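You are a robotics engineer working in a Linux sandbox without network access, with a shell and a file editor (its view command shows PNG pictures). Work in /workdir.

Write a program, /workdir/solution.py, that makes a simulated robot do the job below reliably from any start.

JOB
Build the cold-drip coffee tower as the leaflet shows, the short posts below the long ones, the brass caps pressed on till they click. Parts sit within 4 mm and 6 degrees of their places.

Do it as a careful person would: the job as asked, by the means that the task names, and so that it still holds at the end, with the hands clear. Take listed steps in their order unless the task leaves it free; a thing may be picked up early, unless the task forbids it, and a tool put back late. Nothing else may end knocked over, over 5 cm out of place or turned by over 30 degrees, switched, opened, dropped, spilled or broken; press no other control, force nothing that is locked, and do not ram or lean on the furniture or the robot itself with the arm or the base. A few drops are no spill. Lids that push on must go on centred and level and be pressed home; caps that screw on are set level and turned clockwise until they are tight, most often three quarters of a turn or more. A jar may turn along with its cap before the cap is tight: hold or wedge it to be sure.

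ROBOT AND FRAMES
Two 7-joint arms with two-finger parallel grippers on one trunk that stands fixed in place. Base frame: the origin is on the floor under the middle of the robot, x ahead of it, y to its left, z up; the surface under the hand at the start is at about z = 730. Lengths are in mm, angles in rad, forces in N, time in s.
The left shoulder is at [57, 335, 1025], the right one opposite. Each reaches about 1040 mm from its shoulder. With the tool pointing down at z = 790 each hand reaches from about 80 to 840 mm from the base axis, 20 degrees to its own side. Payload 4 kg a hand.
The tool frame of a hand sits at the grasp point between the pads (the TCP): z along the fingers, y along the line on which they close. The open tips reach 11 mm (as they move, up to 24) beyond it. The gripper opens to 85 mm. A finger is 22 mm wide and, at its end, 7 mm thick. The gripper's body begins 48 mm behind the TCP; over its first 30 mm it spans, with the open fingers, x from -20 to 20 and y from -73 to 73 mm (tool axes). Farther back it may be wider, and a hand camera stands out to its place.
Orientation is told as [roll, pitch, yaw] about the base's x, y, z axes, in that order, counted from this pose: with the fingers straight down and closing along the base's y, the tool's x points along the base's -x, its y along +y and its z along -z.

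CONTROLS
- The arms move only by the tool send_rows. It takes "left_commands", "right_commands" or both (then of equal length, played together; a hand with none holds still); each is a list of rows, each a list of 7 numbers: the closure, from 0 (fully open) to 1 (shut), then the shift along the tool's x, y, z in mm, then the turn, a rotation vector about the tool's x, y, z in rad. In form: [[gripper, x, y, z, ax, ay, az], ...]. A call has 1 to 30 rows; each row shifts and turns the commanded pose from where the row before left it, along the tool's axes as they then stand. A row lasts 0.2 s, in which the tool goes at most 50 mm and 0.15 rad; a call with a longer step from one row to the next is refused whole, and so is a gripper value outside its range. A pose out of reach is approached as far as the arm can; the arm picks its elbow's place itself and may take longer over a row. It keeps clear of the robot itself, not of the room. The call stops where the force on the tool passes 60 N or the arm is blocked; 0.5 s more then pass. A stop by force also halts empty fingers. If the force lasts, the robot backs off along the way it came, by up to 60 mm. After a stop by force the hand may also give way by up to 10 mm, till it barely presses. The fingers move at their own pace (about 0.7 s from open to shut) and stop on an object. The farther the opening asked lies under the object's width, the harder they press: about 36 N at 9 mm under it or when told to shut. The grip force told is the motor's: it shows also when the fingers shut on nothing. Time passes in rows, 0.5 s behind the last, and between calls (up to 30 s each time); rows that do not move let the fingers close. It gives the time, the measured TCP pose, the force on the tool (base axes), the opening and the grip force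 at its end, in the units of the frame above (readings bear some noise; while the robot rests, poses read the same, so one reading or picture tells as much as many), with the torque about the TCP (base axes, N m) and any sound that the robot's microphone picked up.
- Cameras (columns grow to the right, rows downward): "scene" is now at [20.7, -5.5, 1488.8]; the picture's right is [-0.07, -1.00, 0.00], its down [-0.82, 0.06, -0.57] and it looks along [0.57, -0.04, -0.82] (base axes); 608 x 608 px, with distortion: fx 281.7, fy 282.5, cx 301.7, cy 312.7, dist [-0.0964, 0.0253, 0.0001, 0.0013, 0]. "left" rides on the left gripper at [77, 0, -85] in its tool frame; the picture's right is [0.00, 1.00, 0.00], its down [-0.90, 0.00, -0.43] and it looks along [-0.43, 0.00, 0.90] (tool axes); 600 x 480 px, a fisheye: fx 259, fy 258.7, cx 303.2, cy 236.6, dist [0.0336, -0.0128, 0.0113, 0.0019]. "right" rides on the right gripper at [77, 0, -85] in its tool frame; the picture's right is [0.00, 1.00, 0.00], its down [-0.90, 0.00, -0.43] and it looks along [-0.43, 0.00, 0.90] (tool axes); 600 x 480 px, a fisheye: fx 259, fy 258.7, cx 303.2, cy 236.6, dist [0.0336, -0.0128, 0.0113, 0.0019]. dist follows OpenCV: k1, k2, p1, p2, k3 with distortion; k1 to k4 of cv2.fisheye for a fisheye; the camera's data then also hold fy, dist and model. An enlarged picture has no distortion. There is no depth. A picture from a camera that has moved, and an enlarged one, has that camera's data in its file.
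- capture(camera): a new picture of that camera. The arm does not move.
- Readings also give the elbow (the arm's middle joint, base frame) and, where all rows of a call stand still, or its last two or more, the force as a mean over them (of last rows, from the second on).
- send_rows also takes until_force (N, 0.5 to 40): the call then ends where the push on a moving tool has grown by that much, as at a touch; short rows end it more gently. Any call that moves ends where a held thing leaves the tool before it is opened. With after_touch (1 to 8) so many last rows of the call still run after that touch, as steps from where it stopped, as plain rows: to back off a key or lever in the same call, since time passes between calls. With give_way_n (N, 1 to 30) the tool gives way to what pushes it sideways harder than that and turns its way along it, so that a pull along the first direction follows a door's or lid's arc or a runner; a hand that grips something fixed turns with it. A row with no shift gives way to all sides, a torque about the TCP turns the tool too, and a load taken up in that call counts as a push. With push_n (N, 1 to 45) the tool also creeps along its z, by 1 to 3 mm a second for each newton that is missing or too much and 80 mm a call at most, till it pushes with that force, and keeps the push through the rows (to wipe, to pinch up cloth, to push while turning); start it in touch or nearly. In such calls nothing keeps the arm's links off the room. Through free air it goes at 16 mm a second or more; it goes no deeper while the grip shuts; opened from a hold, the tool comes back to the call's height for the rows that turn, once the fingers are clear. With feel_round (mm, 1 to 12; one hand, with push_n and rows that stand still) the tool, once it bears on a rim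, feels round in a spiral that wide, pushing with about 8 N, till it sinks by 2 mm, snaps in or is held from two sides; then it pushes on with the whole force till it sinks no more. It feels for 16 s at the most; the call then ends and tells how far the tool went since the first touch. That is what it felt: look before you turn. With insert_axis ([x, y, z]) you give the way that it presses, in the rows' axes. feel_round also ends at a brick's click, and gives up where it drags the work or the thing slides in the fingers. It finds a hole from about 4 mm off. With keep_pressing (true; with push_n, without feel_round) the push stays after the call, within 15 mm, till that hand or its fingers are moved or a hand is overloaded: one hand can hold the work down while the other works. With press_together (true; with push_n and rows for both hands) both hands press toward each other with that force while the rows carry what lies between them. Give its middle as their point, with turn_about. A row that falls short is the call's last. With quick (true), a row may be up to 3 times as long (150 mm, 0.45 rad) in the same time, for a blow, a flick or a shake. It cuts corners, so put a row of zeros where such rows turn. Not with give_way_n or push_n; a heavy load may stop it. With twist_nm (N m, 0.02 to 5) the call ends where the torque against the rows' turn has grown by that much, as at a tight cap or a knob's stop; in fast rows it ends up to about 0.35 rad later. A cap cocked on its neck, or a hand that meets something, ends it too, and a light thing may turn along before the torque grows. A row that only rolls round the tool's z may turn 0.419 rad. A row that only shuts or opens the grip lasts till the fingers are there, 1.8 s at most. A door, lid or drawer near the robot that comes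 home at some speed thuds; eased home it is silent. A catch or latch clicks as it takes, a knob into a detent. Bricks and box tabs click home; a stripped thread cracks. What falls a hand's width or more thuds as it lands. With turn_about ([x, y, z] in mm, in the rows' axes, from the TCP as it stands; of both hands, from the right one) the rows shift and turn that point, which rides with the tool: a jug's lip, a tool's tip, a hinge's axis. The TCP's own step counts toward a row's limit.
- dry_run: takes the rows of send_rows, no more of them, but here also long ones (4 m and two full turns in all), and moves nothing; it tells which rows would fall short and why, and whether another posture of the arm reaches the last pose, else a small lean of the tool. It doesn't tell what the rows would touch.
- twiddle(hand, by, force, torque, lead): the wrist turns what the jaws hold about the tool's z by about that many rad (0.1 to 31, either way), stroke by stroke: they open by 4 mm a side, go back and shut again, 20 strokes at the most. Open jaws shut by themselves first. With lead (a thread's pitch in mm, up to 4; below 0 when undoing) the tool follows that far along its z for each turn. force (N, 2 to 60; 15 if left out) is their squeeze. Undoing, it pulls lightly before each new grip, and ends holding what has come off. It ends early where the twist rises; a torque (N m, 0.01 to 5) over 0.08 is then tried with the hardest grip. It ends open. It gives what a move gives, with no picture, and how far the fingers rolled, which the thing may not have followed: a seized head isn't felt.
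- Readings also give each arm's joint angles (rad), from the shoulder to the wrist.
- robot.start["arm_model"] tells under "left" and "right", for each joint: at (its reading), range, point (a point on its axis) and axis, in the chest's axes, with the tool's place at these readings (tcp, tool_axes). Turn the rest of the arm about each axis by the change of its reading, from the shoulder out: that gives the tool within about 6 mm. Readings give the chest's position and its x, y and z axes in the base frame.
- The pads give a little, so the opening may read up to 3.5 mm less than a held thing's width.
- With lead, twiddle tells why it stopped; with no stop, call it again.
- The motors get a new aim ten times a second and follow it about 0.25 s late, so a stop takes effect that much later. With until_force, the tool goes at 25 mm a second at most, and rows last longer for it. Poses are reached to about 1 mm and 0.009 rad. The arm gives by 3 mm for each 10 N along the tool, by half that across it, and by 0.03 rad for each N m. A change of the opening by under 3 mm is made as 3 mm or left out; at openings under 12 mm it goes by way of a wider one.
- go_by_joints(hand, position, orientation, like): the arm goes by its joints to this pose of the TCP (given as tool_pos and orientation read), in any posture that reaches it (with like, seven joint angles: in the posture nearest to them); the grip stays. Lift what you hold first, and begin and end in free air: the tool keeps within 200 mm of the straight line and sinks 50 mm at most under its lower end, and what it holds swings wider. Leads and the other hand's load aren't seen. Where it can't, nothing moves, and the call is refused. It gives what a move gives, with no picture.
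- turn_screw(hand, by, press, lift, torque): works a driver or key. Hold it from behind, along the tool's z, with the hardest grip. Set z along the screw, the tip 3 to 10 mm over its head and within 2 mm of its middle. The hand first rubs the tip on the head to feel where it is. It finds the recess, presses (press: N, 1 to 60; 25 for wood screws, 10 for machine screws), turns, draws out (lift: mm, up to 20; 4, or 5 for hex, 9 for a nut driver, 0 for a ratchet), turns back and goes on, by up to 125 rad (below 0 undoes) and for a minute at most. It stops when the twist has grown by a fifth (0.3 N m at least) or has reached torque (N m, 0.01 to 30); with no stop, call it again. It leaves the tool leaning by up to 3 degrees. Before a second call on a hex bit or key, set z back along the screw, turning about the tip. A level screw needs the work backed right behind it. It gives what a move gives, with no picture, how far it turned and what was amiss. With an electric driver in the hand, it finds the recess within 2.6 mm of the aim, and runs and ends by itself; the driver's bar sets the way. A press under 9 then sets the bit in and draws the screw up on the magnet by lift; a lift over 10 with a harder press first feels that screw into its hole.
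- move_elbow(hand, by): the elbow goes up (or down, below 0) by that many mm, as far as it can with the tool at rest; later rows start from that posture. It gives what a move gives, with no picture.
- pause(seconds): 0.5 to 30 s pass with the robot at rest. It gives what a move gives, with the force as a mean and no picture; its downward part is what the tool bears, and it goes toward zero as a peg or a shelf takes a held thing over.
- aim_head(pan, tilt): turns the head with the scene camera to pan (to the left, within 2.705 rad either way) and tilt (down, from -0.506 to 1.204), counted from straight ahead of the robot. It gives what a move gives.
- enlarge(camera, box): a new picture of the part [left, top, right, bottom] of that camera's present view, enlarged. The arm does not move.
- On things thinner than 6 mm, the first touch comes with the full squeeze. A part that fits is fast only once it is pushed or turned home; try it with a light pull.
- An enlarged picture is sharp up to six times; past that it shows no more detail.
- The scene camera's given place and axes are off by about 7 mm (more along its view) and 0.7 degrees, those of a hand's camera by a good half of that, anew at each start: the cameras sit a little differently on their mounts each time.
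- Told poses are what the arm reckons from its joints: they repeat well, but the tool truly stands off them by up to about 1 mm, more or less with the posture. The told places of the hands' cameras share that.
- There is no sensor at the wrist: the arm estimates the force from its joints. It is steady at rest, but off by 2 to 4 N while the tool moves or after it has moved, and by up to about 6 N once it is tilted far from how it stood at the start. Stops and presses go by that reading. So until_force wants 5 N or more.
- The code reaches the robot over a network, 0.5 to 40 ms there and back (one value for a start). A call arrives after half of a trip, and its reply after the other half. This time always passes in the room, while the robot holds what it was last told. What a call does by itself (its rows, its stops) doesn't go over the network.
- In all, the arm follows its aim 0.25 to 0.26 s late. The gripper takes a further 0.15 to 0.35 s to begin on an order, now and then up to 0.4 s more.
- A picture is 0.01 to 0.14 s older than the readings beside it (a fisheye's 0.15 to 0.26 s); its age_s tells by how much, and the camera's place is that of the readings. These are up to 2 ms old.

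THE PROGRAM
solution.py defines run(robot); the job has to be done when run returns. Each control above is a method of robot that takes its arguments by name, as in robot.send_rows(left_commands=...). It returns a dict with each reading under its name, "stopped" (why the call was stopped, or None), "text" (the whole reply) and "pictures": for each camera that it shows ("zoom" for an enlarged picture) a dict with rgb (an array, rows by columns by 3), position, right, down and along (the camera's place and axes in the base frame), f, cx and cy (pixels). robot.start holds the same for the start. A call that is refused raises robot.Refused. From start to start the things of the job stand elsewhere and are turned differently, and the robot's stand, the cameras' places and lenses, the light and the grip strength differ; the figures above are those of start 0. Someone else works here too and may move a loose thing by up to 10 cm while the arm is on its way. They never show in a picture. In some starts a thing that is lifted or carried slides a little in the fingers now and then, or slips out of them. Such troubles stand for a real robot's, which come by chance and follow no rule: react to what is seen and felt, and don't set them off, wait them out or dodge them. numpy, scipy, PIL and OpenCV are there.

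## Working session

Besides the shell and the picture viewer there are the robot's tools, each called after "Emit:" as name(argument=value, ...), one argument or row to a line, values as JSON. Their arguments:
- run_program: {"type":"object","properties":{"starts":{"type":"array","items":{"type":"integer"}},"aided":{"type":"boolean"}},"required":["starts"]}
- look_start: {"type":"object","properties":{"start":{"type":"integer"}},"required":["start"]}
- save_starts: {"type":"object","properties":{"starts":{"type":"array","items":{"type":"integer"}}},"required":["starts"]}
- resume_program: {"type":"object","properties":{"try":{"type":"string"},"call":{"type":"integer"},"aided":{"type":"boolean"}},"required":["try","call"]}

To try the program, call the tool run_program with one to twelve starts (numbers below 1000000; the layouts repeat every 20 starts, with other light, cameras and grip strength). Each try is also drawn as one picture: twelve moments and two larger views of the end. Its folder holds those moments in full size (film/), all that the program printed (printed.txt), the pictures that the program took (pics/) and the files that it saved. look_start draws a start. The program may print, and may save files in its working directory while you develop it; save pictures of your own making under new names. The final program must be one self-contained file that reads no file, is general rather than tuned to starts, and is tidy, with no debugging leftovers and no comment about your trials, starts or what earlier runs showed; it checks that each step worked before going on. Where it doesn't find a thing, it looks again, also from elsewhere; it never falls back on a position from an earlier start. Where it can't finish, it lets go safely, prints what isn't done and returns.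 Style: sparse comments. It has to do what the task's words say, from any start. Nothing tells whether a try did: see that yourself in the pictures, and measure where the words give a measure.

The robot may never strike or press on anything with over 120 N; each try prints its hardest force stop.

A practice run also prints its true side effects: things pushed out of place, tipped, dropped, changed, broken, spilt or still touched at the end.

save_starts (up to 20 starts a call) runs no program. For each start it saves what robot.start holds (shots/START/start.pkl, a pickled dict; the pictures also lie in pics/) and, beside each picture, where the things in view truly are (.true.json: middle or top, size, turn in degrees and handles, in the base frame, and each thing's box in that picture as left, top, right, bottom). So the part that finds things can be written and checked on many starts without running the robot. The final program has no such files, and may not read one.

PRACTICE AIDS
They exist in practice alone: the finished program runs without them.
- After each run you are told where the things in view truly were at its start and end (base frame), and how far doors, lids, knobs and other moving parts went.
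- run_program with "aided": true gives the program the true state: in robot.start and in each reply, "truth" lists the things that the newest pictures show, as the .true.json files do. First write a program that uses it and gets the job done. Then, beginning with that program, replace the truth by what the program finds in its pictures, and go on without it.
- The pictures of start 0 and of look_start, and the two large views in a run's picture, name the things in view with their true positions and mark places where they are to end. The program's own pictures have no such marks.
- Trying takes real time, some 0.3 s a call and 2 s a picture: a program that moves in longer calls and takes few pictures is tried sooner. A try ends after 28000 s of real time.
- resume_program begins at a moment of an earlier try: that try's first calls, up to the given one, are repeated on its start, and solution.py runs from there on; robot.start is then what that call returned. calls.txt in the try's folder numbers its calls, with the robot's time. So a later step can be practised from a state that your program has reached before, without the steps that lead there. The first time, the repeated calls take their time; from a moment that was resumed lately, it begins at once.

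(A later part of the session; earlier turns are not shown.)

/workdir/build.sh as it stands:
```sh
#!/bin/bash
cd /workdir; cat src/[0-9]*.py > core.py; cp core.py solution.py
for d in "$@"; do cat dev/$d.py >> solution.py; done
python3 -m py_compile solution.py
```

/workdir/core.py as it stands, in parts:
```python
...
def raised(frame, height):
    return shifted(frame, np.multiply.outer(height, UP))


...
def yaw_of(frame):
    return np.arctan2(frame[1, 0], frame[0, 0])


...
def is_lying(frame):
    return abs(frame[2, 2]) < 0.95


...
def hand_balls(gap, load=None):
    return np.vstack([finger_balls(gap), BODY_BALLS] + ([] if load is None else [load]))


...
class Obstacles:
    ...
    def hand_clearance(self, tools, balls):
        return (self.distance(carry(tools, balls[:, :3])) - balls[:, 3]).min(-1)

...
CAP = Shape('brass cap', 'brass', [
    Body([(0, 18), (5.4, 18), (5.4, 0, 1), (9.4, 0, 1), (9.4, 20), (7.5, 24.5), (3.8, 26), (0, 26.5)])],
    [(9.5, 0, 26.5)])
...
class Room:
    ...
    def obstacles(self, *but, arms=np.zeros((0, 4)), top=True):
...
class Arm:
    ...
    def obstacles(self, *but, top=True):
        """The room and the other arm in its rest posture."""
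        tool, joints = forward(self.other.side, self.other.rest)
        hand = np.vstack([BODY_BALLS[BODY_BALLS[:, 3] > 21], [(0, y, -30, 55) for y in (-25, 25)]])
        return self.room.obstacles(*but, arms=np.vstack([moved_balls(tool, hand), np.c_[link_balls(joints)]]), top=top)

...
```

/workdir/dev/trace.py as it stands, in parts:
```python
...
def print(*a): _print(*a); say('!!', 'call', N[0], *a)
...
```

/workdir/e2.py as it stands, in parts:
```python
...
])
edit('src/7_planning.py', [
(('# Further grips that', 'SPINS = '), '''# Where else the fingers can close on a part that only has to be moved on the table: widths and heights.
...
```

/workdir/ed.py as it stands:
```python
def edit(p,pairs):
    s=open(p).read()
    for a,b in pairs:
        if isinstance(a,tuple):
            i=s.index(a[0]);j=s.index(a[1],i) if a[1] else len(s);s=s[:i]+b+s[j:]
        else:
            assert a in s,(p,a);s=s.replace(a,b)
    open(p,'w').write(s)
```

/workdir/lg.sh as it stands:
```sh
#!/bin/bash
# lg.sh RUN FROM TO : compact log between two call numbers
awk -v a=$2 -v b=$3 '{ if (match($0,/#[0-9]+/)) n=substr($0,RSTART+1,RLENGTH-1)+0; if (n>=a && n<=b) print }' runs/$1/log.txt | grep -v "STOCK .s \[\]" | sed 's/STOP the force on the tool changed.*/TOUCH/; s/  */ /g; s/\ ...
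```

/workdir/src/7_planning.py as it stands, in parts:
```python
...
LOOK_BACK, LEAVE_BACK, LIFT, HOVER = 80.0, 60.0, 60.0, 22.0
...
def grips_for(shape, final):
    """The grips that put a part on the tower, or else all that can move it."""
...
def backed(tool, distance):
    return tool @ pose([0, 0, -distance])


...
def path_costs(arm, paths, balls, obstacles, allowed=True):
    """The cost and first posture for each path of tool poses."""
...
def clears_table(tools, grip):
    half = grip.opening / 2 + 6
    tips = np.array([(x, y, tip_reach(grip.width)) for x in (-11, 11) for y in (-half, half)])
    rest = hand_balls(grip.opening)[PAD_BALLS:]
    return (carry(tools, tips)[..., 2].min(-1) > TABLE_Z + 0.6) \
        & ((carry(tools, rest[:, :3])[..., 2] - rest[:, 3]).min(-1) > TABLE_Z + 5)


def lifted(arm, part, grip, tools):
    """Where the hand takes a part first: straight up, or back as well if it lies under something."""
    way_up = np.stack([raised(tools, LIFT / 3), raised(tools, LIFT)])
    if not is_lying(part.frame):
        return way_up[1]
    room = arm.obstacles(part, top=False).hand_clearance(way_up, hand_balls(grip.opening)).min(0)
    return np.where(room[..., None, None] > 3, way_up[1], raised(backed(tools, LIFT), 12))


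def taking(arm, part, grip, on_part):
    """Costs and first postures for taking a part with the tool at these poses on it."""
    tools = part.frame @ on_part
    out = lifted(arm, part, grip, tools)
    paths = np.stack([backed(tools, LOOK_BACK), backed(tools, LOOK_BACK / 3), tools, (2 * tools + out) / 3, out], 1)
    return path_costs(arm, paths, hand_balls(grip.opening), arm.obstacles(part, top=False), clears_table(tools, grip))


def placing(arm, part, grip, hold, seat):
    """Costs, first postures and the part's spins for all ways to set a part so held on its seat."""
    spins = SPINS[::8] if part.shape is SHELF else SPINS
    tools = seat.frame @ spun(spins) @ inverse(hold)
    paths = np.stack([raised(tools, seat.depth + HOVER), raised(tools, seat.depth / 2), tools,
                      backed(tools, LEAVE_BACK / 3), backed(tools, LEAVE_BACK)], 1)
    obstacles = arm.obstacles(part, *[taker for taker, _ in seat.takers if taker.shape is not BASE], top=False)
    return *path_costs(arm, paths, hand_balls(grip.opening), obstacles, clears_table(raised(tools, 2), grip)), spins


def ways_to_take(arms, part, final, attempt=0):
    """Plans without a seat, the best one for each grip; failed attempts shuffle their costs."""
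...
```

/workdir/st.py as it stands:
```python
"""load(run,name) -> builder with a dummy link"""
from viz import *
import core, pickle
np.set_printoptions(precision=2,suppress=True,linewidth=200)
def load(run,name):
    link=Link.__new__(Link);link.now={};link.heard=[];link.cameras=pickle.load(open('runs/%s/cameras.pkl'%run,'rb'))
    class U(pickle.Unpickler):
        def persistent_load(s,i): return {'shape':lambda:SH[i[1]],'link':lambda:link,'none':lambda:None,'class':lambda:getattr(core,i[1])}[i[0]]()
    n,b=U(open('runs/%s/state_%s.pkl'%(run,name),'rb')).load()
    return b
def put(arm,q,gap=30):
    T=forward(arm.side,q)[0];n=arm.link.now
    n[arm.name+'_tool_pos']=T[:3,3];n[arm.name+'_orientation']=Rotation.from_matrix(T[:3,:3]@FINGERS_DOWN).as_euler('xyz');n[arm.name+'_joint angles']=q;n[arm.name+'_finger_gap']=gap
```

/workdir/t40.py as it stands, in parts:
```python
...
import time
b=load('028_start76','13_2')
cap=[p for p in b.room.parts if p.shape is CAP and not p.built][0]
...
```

```bash
cd /workdir && python3 - <<'E'
from ed import edit
edit('src/7_planning.py',[
(('def lifted(','def placing('),'''def lifted(part, tools, balls, obstacles):
    """Where the hand takes a part first: straight up, or back as well if it lies under something."""
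    room = obstacles.hand_clearance(np.stack([raised(tools, LIFT / 3), raised(tools, LIFT)]), balls).min(0)
    return np.where((room > 3)[..., None, None] | (not is_lying(part.frame)),
                    raised(tools, LIFT), raised(backed(tools, LIFT), 12))


def taking(part, grip, on_part, arm, obstacles):
    pass


'''),
])
E
cp old/src9/7_planning.py /tmp/x.py; python3 - <<'E'
import sys; sys.path.insert(0,'/workdir')
import os; os.chdir('/workdir')
from st import *
for run,k in (('028_start88',12),('028_start73',11),('028_start79',11),('028_start77',13),('028_start88',13),('028_start74',13)):
    b=load(run,str(k)); print(run,b.room.base.frame[:2,3],b.room.leaflet[0][:2,3],b.room.leaflet[1],np.degrees(yaw_of(b.room.leaflet[0])))
E
cat > t44.py <<'E'
from st import *
import cProfile,pstats
b=load('028_start76','13_2')
cap=[p for p in b.room.parts if p.shape is CAP and not p.built][0]
for arm in b.arms: put(arm,arm.rest)
grips_for(CAP,False)
print(len(grips_for(CAP,False)))
cProfile.run('w=ways_to_take(b.arms,cap,False)','/tmp/p'); pstats.Stats('/tmp/p').sort_stats('cumtime').print_stats(14)
for p in sorted(w,key=lambda p:p.cost)[:8]: print(p.arm.name,round(p.cost,1),p.grip,(cap.frame@p.on_part)[:3,2])
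E
python3 t44.py | cut -c1-200
```

```text
028_start88 [490.58   4.03] [810.73 131.97] [103.  237.7 320. ] -6.188615840895113
028_start73 [652.01  -2.8 ] [975.15 131.18] [103.   234.91 320.  ] -8.275892622947037
028_start79 [621.3   16.01] [925.62 173.96] [103.   237.57 320.  ] -11.469531130720442
028_start77 [622.59 -31.7 ] [927.26 206.29] [103.   235.21 320.  ] -1.9091522786871613
028_start88 [490.58   4.03] [810.73 131.97] [103.  237.7 320. ] -6.188615840895113
028_start74 [640.21   4.93] [947.72 148.83] [103.   234.32 320.  ] 3.0127874782693387
190
Tue Dec 29 11:02:01 2026    /tmp/p

         3006711 function calls (3006709 primitive calls) in 18.388 seconds

   Ordered by: cumulative time
   List reduced from 170 to 14 due to restriction <14>

   ncalls  tottime  percall  cumtime  percall filename:lineno(function)
        1    0.000    0.000   18.388   18.388 {built-in method builtins.exec}
        1    0.000    0.000   18.388   18.388 <string>:1(<module>)
        1    0.050    0.050   18.388   18.388 /workdir/core.py:1609(ways_to_take)
      776    0.035    0.000   18.224    0.023 /workdir/core.py:1591(taking)
     1480    8.514    0.006   15.228    0.010 /workdir/core.py:217(distance)
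     1128    0.025    0.000   14.003    0.012 /workdir/core.py:237(hand_clearance)
      776    0.045    0.000   12.871    0.017 /workdir/core.py:1582(lifted)
      776    0.030    0.000    4.420    0.006 /workdir/core.py:1562(path_costs)
    33576    2.563    0.000    2.563    0.000 {method 'reduce' of 'numpy.ufunc' objects}
      384    0.060    0.000    2.492    0.006 /workdir/core.py:1322(postures)
    98832    2.189    0.000    2.189    0.000 {built-in method numpy._core._multiarray_umath.c_einsum}
      352    0.010    0.000    1.886    0.005 /workdir/core.py:1556(crowding)
    12608    0.015    0.000    1.776    0.000 {method 'max' of 'numpy.ndarray' objects}


left 14.3 Grip(width=26.5, height=13.2, depth=2.5, leans=(90,), spare=7, offset=0, cost=10, twist=1.5707963267948966) [ 0.47 -0.16 -0.87]
right 15.4 Grip(width=26.5, height=13.2, depth=2.5, leans=(90,), spare=7, offset=0, cost=10, twist=1.5707963267948966) [ 0.47 -0.16 -0.87]
left 17.9 Grip(width=26.5, height=13.2, depth=2.5, leans=(90,), spare=7, offset=0, cost=10, twist=1.5707963267948966) [ 0.47 -0.16 -0.87]
right 18.8 Grip(width=26.5, height=13.2, depth=2.5, leans=(90,), spare=7, offset=0, cost=10, twist=1.5707963267948966) [ 0.47 -0.16 -0.87]
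left 20.0 Grip(width=26.5, height=13.2, depth=5, leans=(90,), spare=7, offset=0, cost=10, twist=1.5707963267948966) [ 0.24 -0.08 -0.97]
left 20.7 Grip(width=26.5, height=13.2, depth=2.5, leans=(90,), spare=7, offset=-6, cost=16, twist=1.5707963267948966) [ 0.47 -0.16 -0.87]
right 20.8 Grip(width=26.5, height=13.2, depth=5, leans=(90,), spare=7, offset=0, cost=10, twist=1.5707963267948966) [ 0.24 -0.08 -0.97]
right 21.4 Grip(width=19, height=2, depth=1, leans=(135,), spare=7, offset=0, cost=11.9375, twist=0) [ 0.23  0.67 -0.71]
```

```bash
cd /workdir && python3 - <<'E'
from ed import edit
edit('src/7_planning.py',[
(('def lifted(','def placing('),'''def lifted(arm, part, grip, tools):
    """Where the hand takes a part first: straight up, or back as well if it lies under something."""
    up = raised(tools, LIFT)
    if not is_lying(part.frame) or not up.size:
        return up
    room = arm.obstacles(part, top=False).hand_clearance(np.stack([(tools + up) / 2, up]), hand_balls(grip.opening))
    return np.where(room.min(0)[..., None, None] > 6, up, raised(backed(tools, LIFT), 12))


def taking(arm, part, grip, on_part):
    """Costs and first postures for taking a part with the tool at these poses on it."""
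    tools = part.frame @ on_part
    allowed, out = clears_table(tools, grip), tools.copy()
    out[allowed] = lifted(arm, part, grip, tools[allowed])
    paths = np.stack([backed(tools, LOOK_BACK), backed(tools, LOOK_BACK / 3), tools, (2 * tools + out) / 3, out], 1)
    return path_costs(arm, paths, hand_balls(grip.opening), arm.obstacles(part, top=False), allowed)


'''),
])
E
./build.sh trace; python3 t44.py | cut -c1-200 | head -24
```

```text
190
Tue Dec 29 11:02:40 2026    /tmp/p

         2318447 function calls (2318445 primitive calls) in 6.925 seconds

   Ordered by: cumulative time
   List reduced from 170 to 14 due to restriction <14>

   ncalls  tottime  percall  cumtime  percall filename:lineno(function)
        1    0.000    0.000    6.925    6.925 {built-in method builtins.exec}
        1    0.000    0.000    6.925    6.925 <string>:1(<module>)
        1    0.040    0.040    6.925    6.925 /workdir/core.py:1610(ways_to_take)
      776    0.034    0.000    6.787    0.009 /workdir/core.py:1591(taking)
     1088    2.777    0.003    4.535    0.004 /workdir/core.py:217(distance)
      776    0.027    0.000    4.176    0.005 /workdir/core.py:1562(path_costs)
      736    0.010    0.000    3.292    0.004 /workdir/core.py:237(hand_clearance)
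      384    0.057    0.000    2.337    0.006 /workdir/core.py:1322(postures)
      776    0.017    0.000    1.837    0.002 /workdir/core.py:1582(lifted)
      352    0.009    0.000    1.800    0.005 /workdir/core.py:1556(crowding)
      352    0.005    0.000    1.320    0.004 /workdir/core.py:240(link_clearance)
      384    0.184    0.000    0.745    0.002 /workdir/core.py:135(backward)
     1160    0.031    0.000    0.628    0.001 /workdir/core.py:1316(obstacles)
     2664    0.268    0.000    0.562    0.000 /workdir/core.py:125(forward)
```

```bash
cd /workdir && cat dev/steps.py; sed -n 120,200p dev/trace.py; cat dev/drop.py; grep -n "STATE 13" runs/028_start76/log.txt; sed -n 430,440p runs/028_start76/calls.txt | cut -c1-150
```

```text
RESUME = ('/workdir/runs/010_start0/state_1.pkl', 1)
def run(robot):
    try:
        if RESUME: b, first = load(robot, RESUME[0]), RESUME[1]
        else:
            b, first = Builder(robot), 0; b.built = {}
            pickle.dump(b.link.cameras, open('cameras.pkl', 'wb')); b.get_ready()
        b.post_places = getattr(b, 'post_places', POST_PLACES[np.argsort(-carry(b.room.base.frame, POST_PLACES)[:, 0])])
        for step in range(first, 11):
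            save(b, step); b.do_step(step)
    except Exception: traceback.print_exc(file=sys.stdout); traceback.print_exc(file=LOG); LOG.flush()
    say('STATE', name, 'call', N[0], 'real %.0f' % (time.time() - T0))
def load(robot, path):
    link = Link.__new__(Link); link.robot = robot; link.now = dict(robot.start); link.heard = []
    link.cameras = pickle.load(open(os.path.dirname(path) + '/cameras.pkl', 'rb'))
    class U(pickle.Unpickler):
        def persistent_load(s, i): return {'shape': lambda: SHAPES[i[1]], 'link': lambda: link, 'none': lambda: None, 'class': lambda: globals()[i[1]]}[i[0]]()
    N[0], b = U(open(path, 'rb')).load()
    return b
_do_step = Builder.do_step
def do_step(self, number, attempt):
    save(self, '%d%s' % (number, '_%d' % attempt if attempt else '')); return _do_step(self, number, attempt)
Builder.do_step = do_step
def resumed(robot): return None
_run, _Builder = run, Builder
def run(robot):
    b = resumed(robot)
    if b:
        b.get_ready = lambda attempt: b.__dict__.pop('get_ready')
    b = B[0] = b or _Builder(robot)
    pickle.dump({k: dict(p, rgb=np.zeros_like(p['rgb'][..., :3]) + 9) for k, p in b.link.cameras.items()}, open('cameras.pkl', 'wb'))
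    _Builder.__new__ = staticmethod(lambda c, *a: b if a else object.__new__(c)); _Builder.__init__ = lambda s, r: None
    try: _run(robot)
    except Exception: traceback.print_exc(file=sys.stdout); traceback.print_exc(file=LOG)
    say('END real %.0f' % (time.time() - T0), 'clock', b.link.now.get('clock'), {k: v.round().tolist() for k, v in SPENT.items()})


# ================= practice: drop parts on purpose to exercise the recovery
DROP = dict(rng=None, at=None, steps=None, count=5)
_take = Builder.take
def take(self, part, plan):
    d = DROP
    if d['rng'] is None:
        d['rng'] = np.random.default_rng(int(abs(self.link.robot.start['left_tool_pos'][0]) * 10 + self.link.robot.start['pictures']['scene']['f'] * 100))
        weights = np.array([2, 1, 1, 1, 1.5, 2, 2, 1, 1, 1, 1.5, 1, 1, 1, 2, 2, 2.])
        d['steps'] = set(d['rng'].choice(17, d['count'], replace=False, p=weights / weights.sum()).tolist()); say('!! DROPS AT', sorted(d['steps']))
    d['at'] = None
    if self.done in d['steps'] and plan.seat.takers:
        d['steps'].remove(self.done); d['at'] = d['rng'].uniform(-0.5, 1)
    _take(self, part, plan)
Builder.take = take
def let_fall(arm):
    DROP['at'] = None; say('!! DROP', N[0], arm.load.shape.name, (arm.tool @ arm.hold)[:3, 3])
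    arm.open_to(arm.gap + 16); arm.link.call('pause', seconds=1.0); arm.open_to(0); arm.link.now['stopped'] = 'left the tool'
_move = Arm.move
def move(self, goal, stride=15.0):
    if self.load and DROP['at'] is not None and DROP['at'] < 0:
        _move(self, raised(self.aim, 60 + 80 * DROP['at']), stride); let_fall(self); self.check_load()
    _move(self, goal, stride)
Arm.move = move
_follow = Arm.follow
def follow(self, goal, tool=None):
    if self.load and DROP['at'] is not None:
        route = np.array(find_route(self.side, self.q, goal, self.balls(), self.obstacles(), self.rest, True))
        s = np.r_[0, np.cumsum(np.abs(np.diff(route, axis=0)).max(1))]; at = DROP['at'] * s[-1]
        stops = [q for q, u in zip(route, s) if u <= at] + [np.array([np.interp(at, s, c) for c in route.T])]
        for a, b in zip(stops, stops[1:]):
            for q in short_legs(self.side, a, b): self.jump(forward(self.side, q)[0], q)
        let_fall(self); self.check_load()
    _follow(self, goal, tool)
Arm.follow = follow
ATTEMPTS = 7
485:STATE 13 call 422 real 1937
501:STATE 13_1 call 435 real 1985
521:STATE 13_2 call 464 real 2091
541:STATE 13_3 call 493 real 2192
561:STATE 13_4 call 522 real 2275
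581:STATE 13_5 call 551 real 2351
601:STATE 13_6 call 580 real 2427
621:STATE 13_7 call 609 real 2499
641:STATE 13_8 call 638 real 2571
661:STATE 13_9 call 667 real 2647
430 907.9 s send_rows
431 909.2 s send_rows
432 909.8 s enlarge
433 911.8 s send_rows
434 913.1 s send_rows
435 914.7 s send_rows
436 916.8 s pause
437 921.2 s go_by_joints
438 923.1 s go_by_joints
439 924.1 s aim_head
440 924.6 s capture
```

```bash
cd /workdir && cat > dev/res.py <<'E'


def resumed(robot): return load(robot, '/workdir/runs/028_start76/state_13_2.pkl')
E
./build.sh trace res && (timeout 3000 python3 t43.py 1 150 cap > my/d1.txt 2>&1 &)
```

```text
(no output)
```

Emit:
resume_program(
  try="028_start76",
  call=464,
  aided=true,
)

```text
start 76: the program ran to its end; ended at 1390 s after 167 calls; force stops 0; side effects: none; picture: runs/029_start76/film.png
truly, at the start (base frame, mm): tower base middle [598.0, 12.0, 749.0], turned -90.0 degrees; glass carafe middle [484.0, -143.0, 773.0], turned 153.0 degrees; short post middle [455.0, 280.0, 808.0], turned -90.0 degrees; short post middle [455.0, 220.0, 808.0], turned -90.0 degrees; short post middle [455.0, 160.0, 808.0], turned -90.0 degrees; round shelf middle [639.0, 274.0, 736.0], turned -89.0 degrees; long post middle [515.0, 280.0, 828.0], turned -90.0 degrees; long post middle [515.0, 220.0, 828.0], turned -90.0 degrees; long post middle [515.0, 160.0, 828.0], turned -90.0 degrees; round shelf middle [811.0, -202.0, 736.0], turned -110.0 degrees; glass cylinder middle [534.0, -261.0, 775.0], turned 44.0 degrees; coffee filter middle [436.0, -326.0, 772.0], turned 37.0 degrees; drip valve middle [583.0, -390.0, 760.0], turned -73.0 degrees; water flask middle [654.0, -368.0, 811.0], turned -73.0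 degrees; flask stopper middle [422.0, -411.0, 745.0], turned 137.0 degrees; brass cap middle [488.0, 394.0, 739.0], turned -4.0 degrees
truly, at the end (base frame, mm): tower base middle [598.0, 12.0, 749.0], turned -90.0 degrees; glass carafe middle [599.0, 11.0, 793.0], turned 156.0 degrees; short post middle [566.0, 67.0, 814.0], turned -107.0 degrees; short post middle [566.0, -44.0, 814.0], turned 123.0 degrees; short post middle [662.0, 12.0, 814.0], turned -147.0 degrees; round shelf middle [598.0, 12.0, 1008.0], turned 30.0 degrees; long post middle [566.0, 67.0, 946.0], turned -107.0 degrees; long post middle [566.0, -44.0, 946.0], turned -133.0 degrees; long post middle [662.0, 12.0, 946.0], turned -75.0 degrees; round shelf middle [598.0, 12.0, 856.0], turned -90.0 degrees; glass cylinder middle [599.0, 12.0, 895.0], turned 150.0 degrees; coffee filter middle [600.0, 13.0, 909.0], turned 111.0 degrees; drip valve middle [599.0, 12.0, 1006.0], turned -11.0 degrees; water flask middle [598.0, 11.0, 1073.0], turned 35.0 degrees; flask stopper middle [598.0, 11.0, 1135.0], turned -89.0 degrees; brass cap middle [662.0, 12.0, 1028.0], turned -163.0 degrees
The tower is built.
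```

```bash
cd /workdir && ls runs | tail -3 && ./lg.sh 029_start76 464 560 190 | head -120; wc -l my/d1.txt; grep False my/d1.txt
```

```text
028_start94
028_start97
029_start76
 #465 l joints at [550.1 147.8 881.1] F [0 1 -2] gap 85.3 g0 
 #466 l joints at [482 131.4 802.1] F [0 2 -2] gap 85.3 g0 
 #467 l rows1 [0 0 0] at [482.4 131.3 802.5] F [0 2 -2] gap 85.3 g0 
 TRUE new place #468 short post [566 -44 814] tilt 0 from nearest 111
 TRUE new place #468 short post [662 12 814] tilt 0 from nearest 111
 TRUE new place #468 long post [566 -44 946] tilt 0 from nearest 111
 TRUE new place #468 long post [662 12 946] tilt 0 from nearest 111
 TRUE new place #468 round shelf [598 12 856] tilt 0 from nearest 152
 #469 l joints at [655.8 295.5 945.3] F [0 0 -1] gap 85.3 g0 
 #470 l joints at [701.8 459 1305.8] F [0 -1 -2] gap 85.3 g0 
 #471 r joints at [631.2 -246.6 878.3] F [0 -3 2] gap 85.3 g0 
 #472 r joints at [441.6 -17 802.7] F [-2 -2 1] gap 85.3 g0 
 #473 r rows1 [0 0 0] at [442 -17 802.6] F [-2 -2 1] gap 85.3 g0 
 #475 r joints at [650.5 -276.3 915 ] F [-2 -1 -1] gap 85.3 g0 
 #476 r joints at [713.7 -295.7 1306 ] F [-2 -4 1] gap 85.3 g0 
 #477 l joints at [692.3 323.2 957 ] F [0 2 -1] gap 85.3 g0 
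 #478 l joints at [562.5 191.2 812 ] F [0 3 -2] gap 85.3 g0 
 #479 l rows1 [0 0 0] at [561.9 191.2 811.4] F [0 2 -1] gap 85.3 g0 
 !! PIN [468, 474, 480] 9s 468 brass cap [477.2 39.4 739.4] moved [-0.2 0.1 0 ] rot [0 0 -0.3] 0.74 ERR [-180.4 39.9 -288.6] tilt 0/90
PLAN brass cap [477 39 739] left cost 43.1 w26 lean 90 head -19 SPARE [555 396] tilt 90 6s
 #481 l joints at [695.5 181.2 1113.3] F [0 0 -2] gap 85.3 g0 
 #482 l joints at [542.2 -114.8 1196.8] F [0 4 -3] gap 85.3 g0 
 #483 l joints at [333.7 -109 834 ] F [0 1 0] gap 85.3 g0 
 #484 l joints at [434.1 69.4 828 ] F [0 0 -2] gap 85.3 g0 
 #485 l rows1 [0 0 0] at [434 69.2 827.9] F [0 0 -2] gap 40.8 g0 
 locate 486 brass cap [476.1 40.6 739.4] moved [-1.1 1.2 0 ] rot [0 0 0.3] 0.90 ERR [-181.6 41.1 -288.6] tilt 0/90
 #487 l rows4 [-1.3 -0.6 54.2] at [458.8 61.2 779.7] F [-1 1 -1] gap 40.8 g0 
 settle 488 brass cap [476.4 40.8 739.4] moved [0.4 0.2 0 ] rot [0 0 0.3] 0.86 ERR [-181.3 41.4 -288.6] tilt 0/90
 #489 l rows5 [0.2 -0.3 25.1] [8] at [470.4 57.5 757.7] F [1 1 -1] gap 40.8 g0 
 #490 l rows1 [0 0 0] at [470.4 57.2 757.7] F [2 -1 -1] gap 26.8 g43 
 settle 491 brass cap [476.5 41.3 739.4] moved [0.1 0.5 0 ] rot [0 0 -0.5] 0.81 ERR [-181.1 41.8 -288.6] tilt 0/90
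 #492 l rows8 [30 0 -52] at [470.8 56.3 818.2] F [0 0 -2] gap 26.8 g43 
 hold 493 brass cap [476.6 40.5 799.7] moved [0 0 0] rot [0 0 0] 0.90 0.94 0.94 0.94 ERR [-181 41 -228.3] tilt 0/90
 #494 l joints at [395.9 -21.2 866.7] F [0 0 -2] gap 26.8 g43 
 #495 l joints at [520.1 -112.7 1124.2] F [-1 2 -2] gap 26.8 g43 
 #496 l joints at [660.5 108.3 1093.5] F [0 1 -5] gap 26.8 g42 
 #497 l joints at [541.4 392.7 816.5] F [0 -1 -1] gap 26.8 g42 
 SLID 498 brass cap [554.7 385.3 793.6] moved [-0.5 -3.2 -1.6] rot [0 -0.1 0 ] 0.40 0.80 0.88 0.89 ERR [-120.6 373.4 -234.4] tilt 0/90
 #499 l joints at [542.2 395.4 817.8] F [0 -2 0] gap 26.8 g42 
 hold 500 brass cap [555.5 387.9 795.4] moved [0 0 0] rot [0 0 0] 0.89 0.88 0.89 0.89 ERR [-119.7 375.9 -232.6] tilt 0/90
 #501 l rows1 [8.3 0.1 -2.2] at [542.1 403.8 818.1] F [0 -1 -2] gap 26.8 g43 
 #502 l joints at [542.1 404 803.8] F [0 0 -1] gap 26.8 g43 
 hold 503 brass cap [555.6 396.8 781.5] moved [0 0 0] rot [0 0 0] 0.96 0.96 0.95 0.95 ERR [-119.7 384.9 -246.5] tilt 0/90
 #504 l joints at [541.6 403.2 800 ] F [0 0 -2] gap 26.8 g43 
 #505 l rows12 [11.4 0.5 42.5] [12] at [541.5 404.5 763.5] F [1 0 -1] gap 26.8 g43 TOUCH
 #506 l rows1 [0 0 0] at [541.5 404.5 763.5] F [1 -1 0] gap 26.8 g43 
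 hold 507 brass cap [554.7 397.3 740.5] moved [0 0 0] rot [0 0 0] 0.92 0.92 0.91 0.92 ERR [-120.6 385.4 -287.4] tilt 0/90
 #508 l rows1 [0 0 0] at [541.5 404.5 763.5] F [1 0 0] gap 40.0 g0 
 SEATED brass cap left 1.8 off nominal [0 0]
 #509 l rows6 [0 0 -60] at [541.9 420.1 820.9] F [1 -1 -1] gap 40.0 g0 
 #510 l joints at [524.9 385.8 839.1] F [0 -1 -1] gap 40.0 g0 
 #511 l rows1 [0 0 0] at [525 385.8 839.1] F [0 -2 -1] gap 85.3 g0 
 #513 l joints at [701.7 458.6 1305.7] F [1 0 -3] gap 85.3 g0 
 #514 r joints at [679.1 171.1 1365.7] F [-1 -2 3] gap 85.3 g0 
 #515 r joints at [461.1 256.8 811.6] F [-1 -3 2] gap 85.3 g0 
 #516 r rows1 [0 0 0] at [461.2 256.8 811.7] F [0 -3 2] gap 85.3 g0 
 #518 r joints at [589.1 104.9 1274.4] F [-3 -2 1] gap 85.3 g0 
 #519 r joints at [714.1 -295.1 1305.7] F [-2 -2 0] gap 85.3 g0 
 #520 l joints at [591.2 568.2 926 ] F [1 -1 0] gap 85.3 g0 
 #521 l joints at [461 534.9 811.9] F [0 1 -3] gap 85.3 g0 
 #522 l rows1 [0 0 0] at [461.1 534.9 811.7] F [0 1 -3] gap 85.3 g0 
 !! PIN [512, 517, 523] 9s 512 brass cap [553.7 397.3 739.4] moved [-1.6 1.3 0 ] rot [45 0 0] 0.54 ERR [-121.6 385.3 -288.6] tilt 0/90
PLAN brass cap [554 397 739] left cost 8.9 w19 lean 70 head 0 0s
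 #524 l joints at [524.2 458 909.6] F [0 2 -3] gap 85.3 g0 
 #525 l joints at [502.8 396.9 833.1] F [1 0 -1] gap 85.3 g0 
 #526 l rows1 [0 0 0] at [503.4 397.5 832.7] F [0 0 -2] gap 30.7 g0 
 locate 527 brass cap [554.4 399.7 739.4] moved [0.8 2.4 0 ] rot [0 0 -0.3] 0.94 ERR [-120.8 387.8 -288.6] tilt 0/90
 #528 l rows4 [-0.7 2.6 55.3] at [523.3 400 780.9] F [-1 -1 -2] gap 30.7 g0 
 settle 529 brass cap [555 399.8 739.4] moved [0.6 0.1 0 ] rot [0 0 0.5] 0.93 ERR [-120.2 387.7 -288.6] tilt 0/90
 #530 l rows5 [-0.5 -0.2 25.2] [8] at [531.7 399.5 758 ] F [-1 -1 -2] gap 30.7 g0 
 #531 l rows1 [0 0 0] at [531.7 399.6 758.1] F [-1 -1 -1] gap 18.7 g43 
 settle 532 brass cap [555.5 400.1 739.3] moved [0.5 0.3 -0.1] rot [0 0.4 -0.4] 0.94 ERR [-119.8 388.1 -288.6] tilt 0/90
 #533 l rows8 [-20.5 0 -56.4] at [532.2 399.2 818.5] F [-1 1 -3] gap 18.7 g43 
 hold 534 brass cap [555.8 399.5 799.2] moved [0 0 0] rot [0 0 0] 0.98 0.98 0.98 0.96 ERR [-119.4 387.5 -228.7] tilt 0/90
 #535 l joints at [519.7 345.1 863.3] F [0 1 -2] gap 18.7 g42 
 #536 l joints at [567.3 115.8 1096.8] F [-1 3 -2] gap 18.7 g43 
 #537 l joints at [569.8 77.7 1076.4] F [-2 2 -2] gap 18.7 g43 
 hold 538 brass cap [565.4 61.1 1051.8] moved [0 0 0] rot [0 0 0] 0.94 0.95 0.94 0.97 ERR [-96.7 49.1 37 ] tilt 0/0
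 settle 538 long post [567.5 70.1 862 ] moved [1.9 1.5 0 ] rot [0 0 0] 0.76 ERR [1.5 3.1 0 ] tilt 0/0
 #539 l rows1 [-3.5 0.4 -9.4] at [571.7 87.9 1076.3] F [-2 2 -2] gap 18.7 g43 
 #540 l joints at [572 87.4 1062.4] F [-2 2 -2] gap 18.7 g43 
 hold 541 brass cap [567.5 70.8 1038.1] moved [0 0 0] rot [0 0 0] 0.89 0.88 0.89 0.80 ERR [-94.5 58.8 23.3] tilt 0/0
 #542 l joints at [571.9 87.3 1058.7] F [-1 2 -1] gap 18.7 g43 
 #543 l rows7 [-24.4 -0.2 9.1] [12] at [572 86.9 1039.5] F [-1 2 -2] gap 18.7 g42 TOUCH
 #544 l rows1 [0 0 0] at [572 86.8 1039.7] F [-1 3 -2] gap 18.7 g43 
 hold 545 brass cap [567.7 70.4 1014.9] moved [0 0 0] rot [0 0 0] 0.95 0.94 0.94 0.81 ERR [-94.3 58.4 0.1] tilt 0/0
 #546 l rows1 [0 0 0] at [572.2 87.1 1039.1] F [-1 2 -2] gap 30.7 g0 
 SEATED brass cap left 0.9 off nominal [2.2 1.2]
 #547 l rows3 [28.6 0.1 -10.5] at [571.8 86.9 1069.5] F [-1 2 -2] gap 30.7 g0 
 #548 l rows4 [-4.6 -0.1 13.9] at [568.6 75.7 1060.1] F [0 3 -2] gap 0.0 g33 
 #549 l rows15 [-33.8 -0.1 12.4] [30] at [569.1 75 1058.7] F [-1 2 2] gap 0.0 g33 TOUCH
 #550 l rows1 [0 0 0] at [569.3 75.8 1058.6] F [0 1 3] gap 0.0 g33 
 #551 l rows1 [5.5 0.2 -2.9] at [568.9 77.5 1063.8] F [1 1 -2] gap 0.0 g35 STOP the held thing left the tool; the commanded pose is now the measured o 
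 #552 l rows6 [0 0 -60] at [583.6 131.8 1084.6] F [-3 2 -1] gap 0.0 g35 
STATE 14 call 552 real 1413
PLAN drip valve [590 -394 736] right cost 10.3 w52 lean 25 head 0 1s
 #553 l joints at [628 183.2 1058.5] F [-1 2 -4] gap 0.0 g34 
 #554 l joints at [677.3 269.9 1085.4] F [0 0 -2] gap 0.0 g35 
 #555 l joints at [701.9 458.6 1306.3] F [-1 -2 -3] gap 0.0 g35 
 #556 r joints at [549.9 -392.9 863.5] F [0 -2 1] gap 85.3 g0 
 #557 r rows1 [0 0 0] at [549.8 -393 863.6] F [0 -2 1] gap 64.0 g0 
 locate 558 drip valve [584 -389.9 736 ] moved [-5.5 4.1 0 ] rot [0 0 0] 0.96 ERR [1 0.1 0 ] tilt 0/0
 #559 r rows4 [-5 -4.1 52.7] at [567.5 -389.6 813.8] F [-2 -1 0] gap 64.0 g0 
 settle 560 drip valve [583.8 -389.9 736 ] moved [-0.3 0 0 ] rot [0 0 0] 0.95 ERR [0.8 0.1 0 ] tilt 0/0
51 my/d1.txt
19 028_start74 11 brass_cap block gap 2 tilt 90 [ 726. -449.] 10s False
35 028_start75 12 brass_cap block gap 0 tilt 90 [ 669. -409.] 10s False
52 028_start88 12 brass_cap tower_base gap 1 tilt 90 [594.   9.] 5s False
71 028_start73 11 brass_cap tower_base gap 4 tilt 90 [727. -76.] 3s False
77 028_start74 13 brass_cap wall gap 5 tilt 90 [ 578. -459.] 13s False
84 028_start79 11 brass_cap tower_base gap 1 tilt 90 [688.  97.] 4s False
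105 028_start74 13 brass_cap block gap 4 tilt 90 [ 738. -453.] 9s False
119 028_start78 13 brass_cap block gap 2 tilt 90 [ 551. -521.] 10s False
135 028_start97 11 brass_cap tower_base gap 6 tilt 90 [716. -80.] 4s False
```

```bash
cd /workdir && ./build.sh trace && awk 'length>120' src/*.py | head; df -h /workdir | tail -1; du -sh runs
```

```text
/dev/vda        252G  5.2G   77G   7% /
3.7G	runs
```

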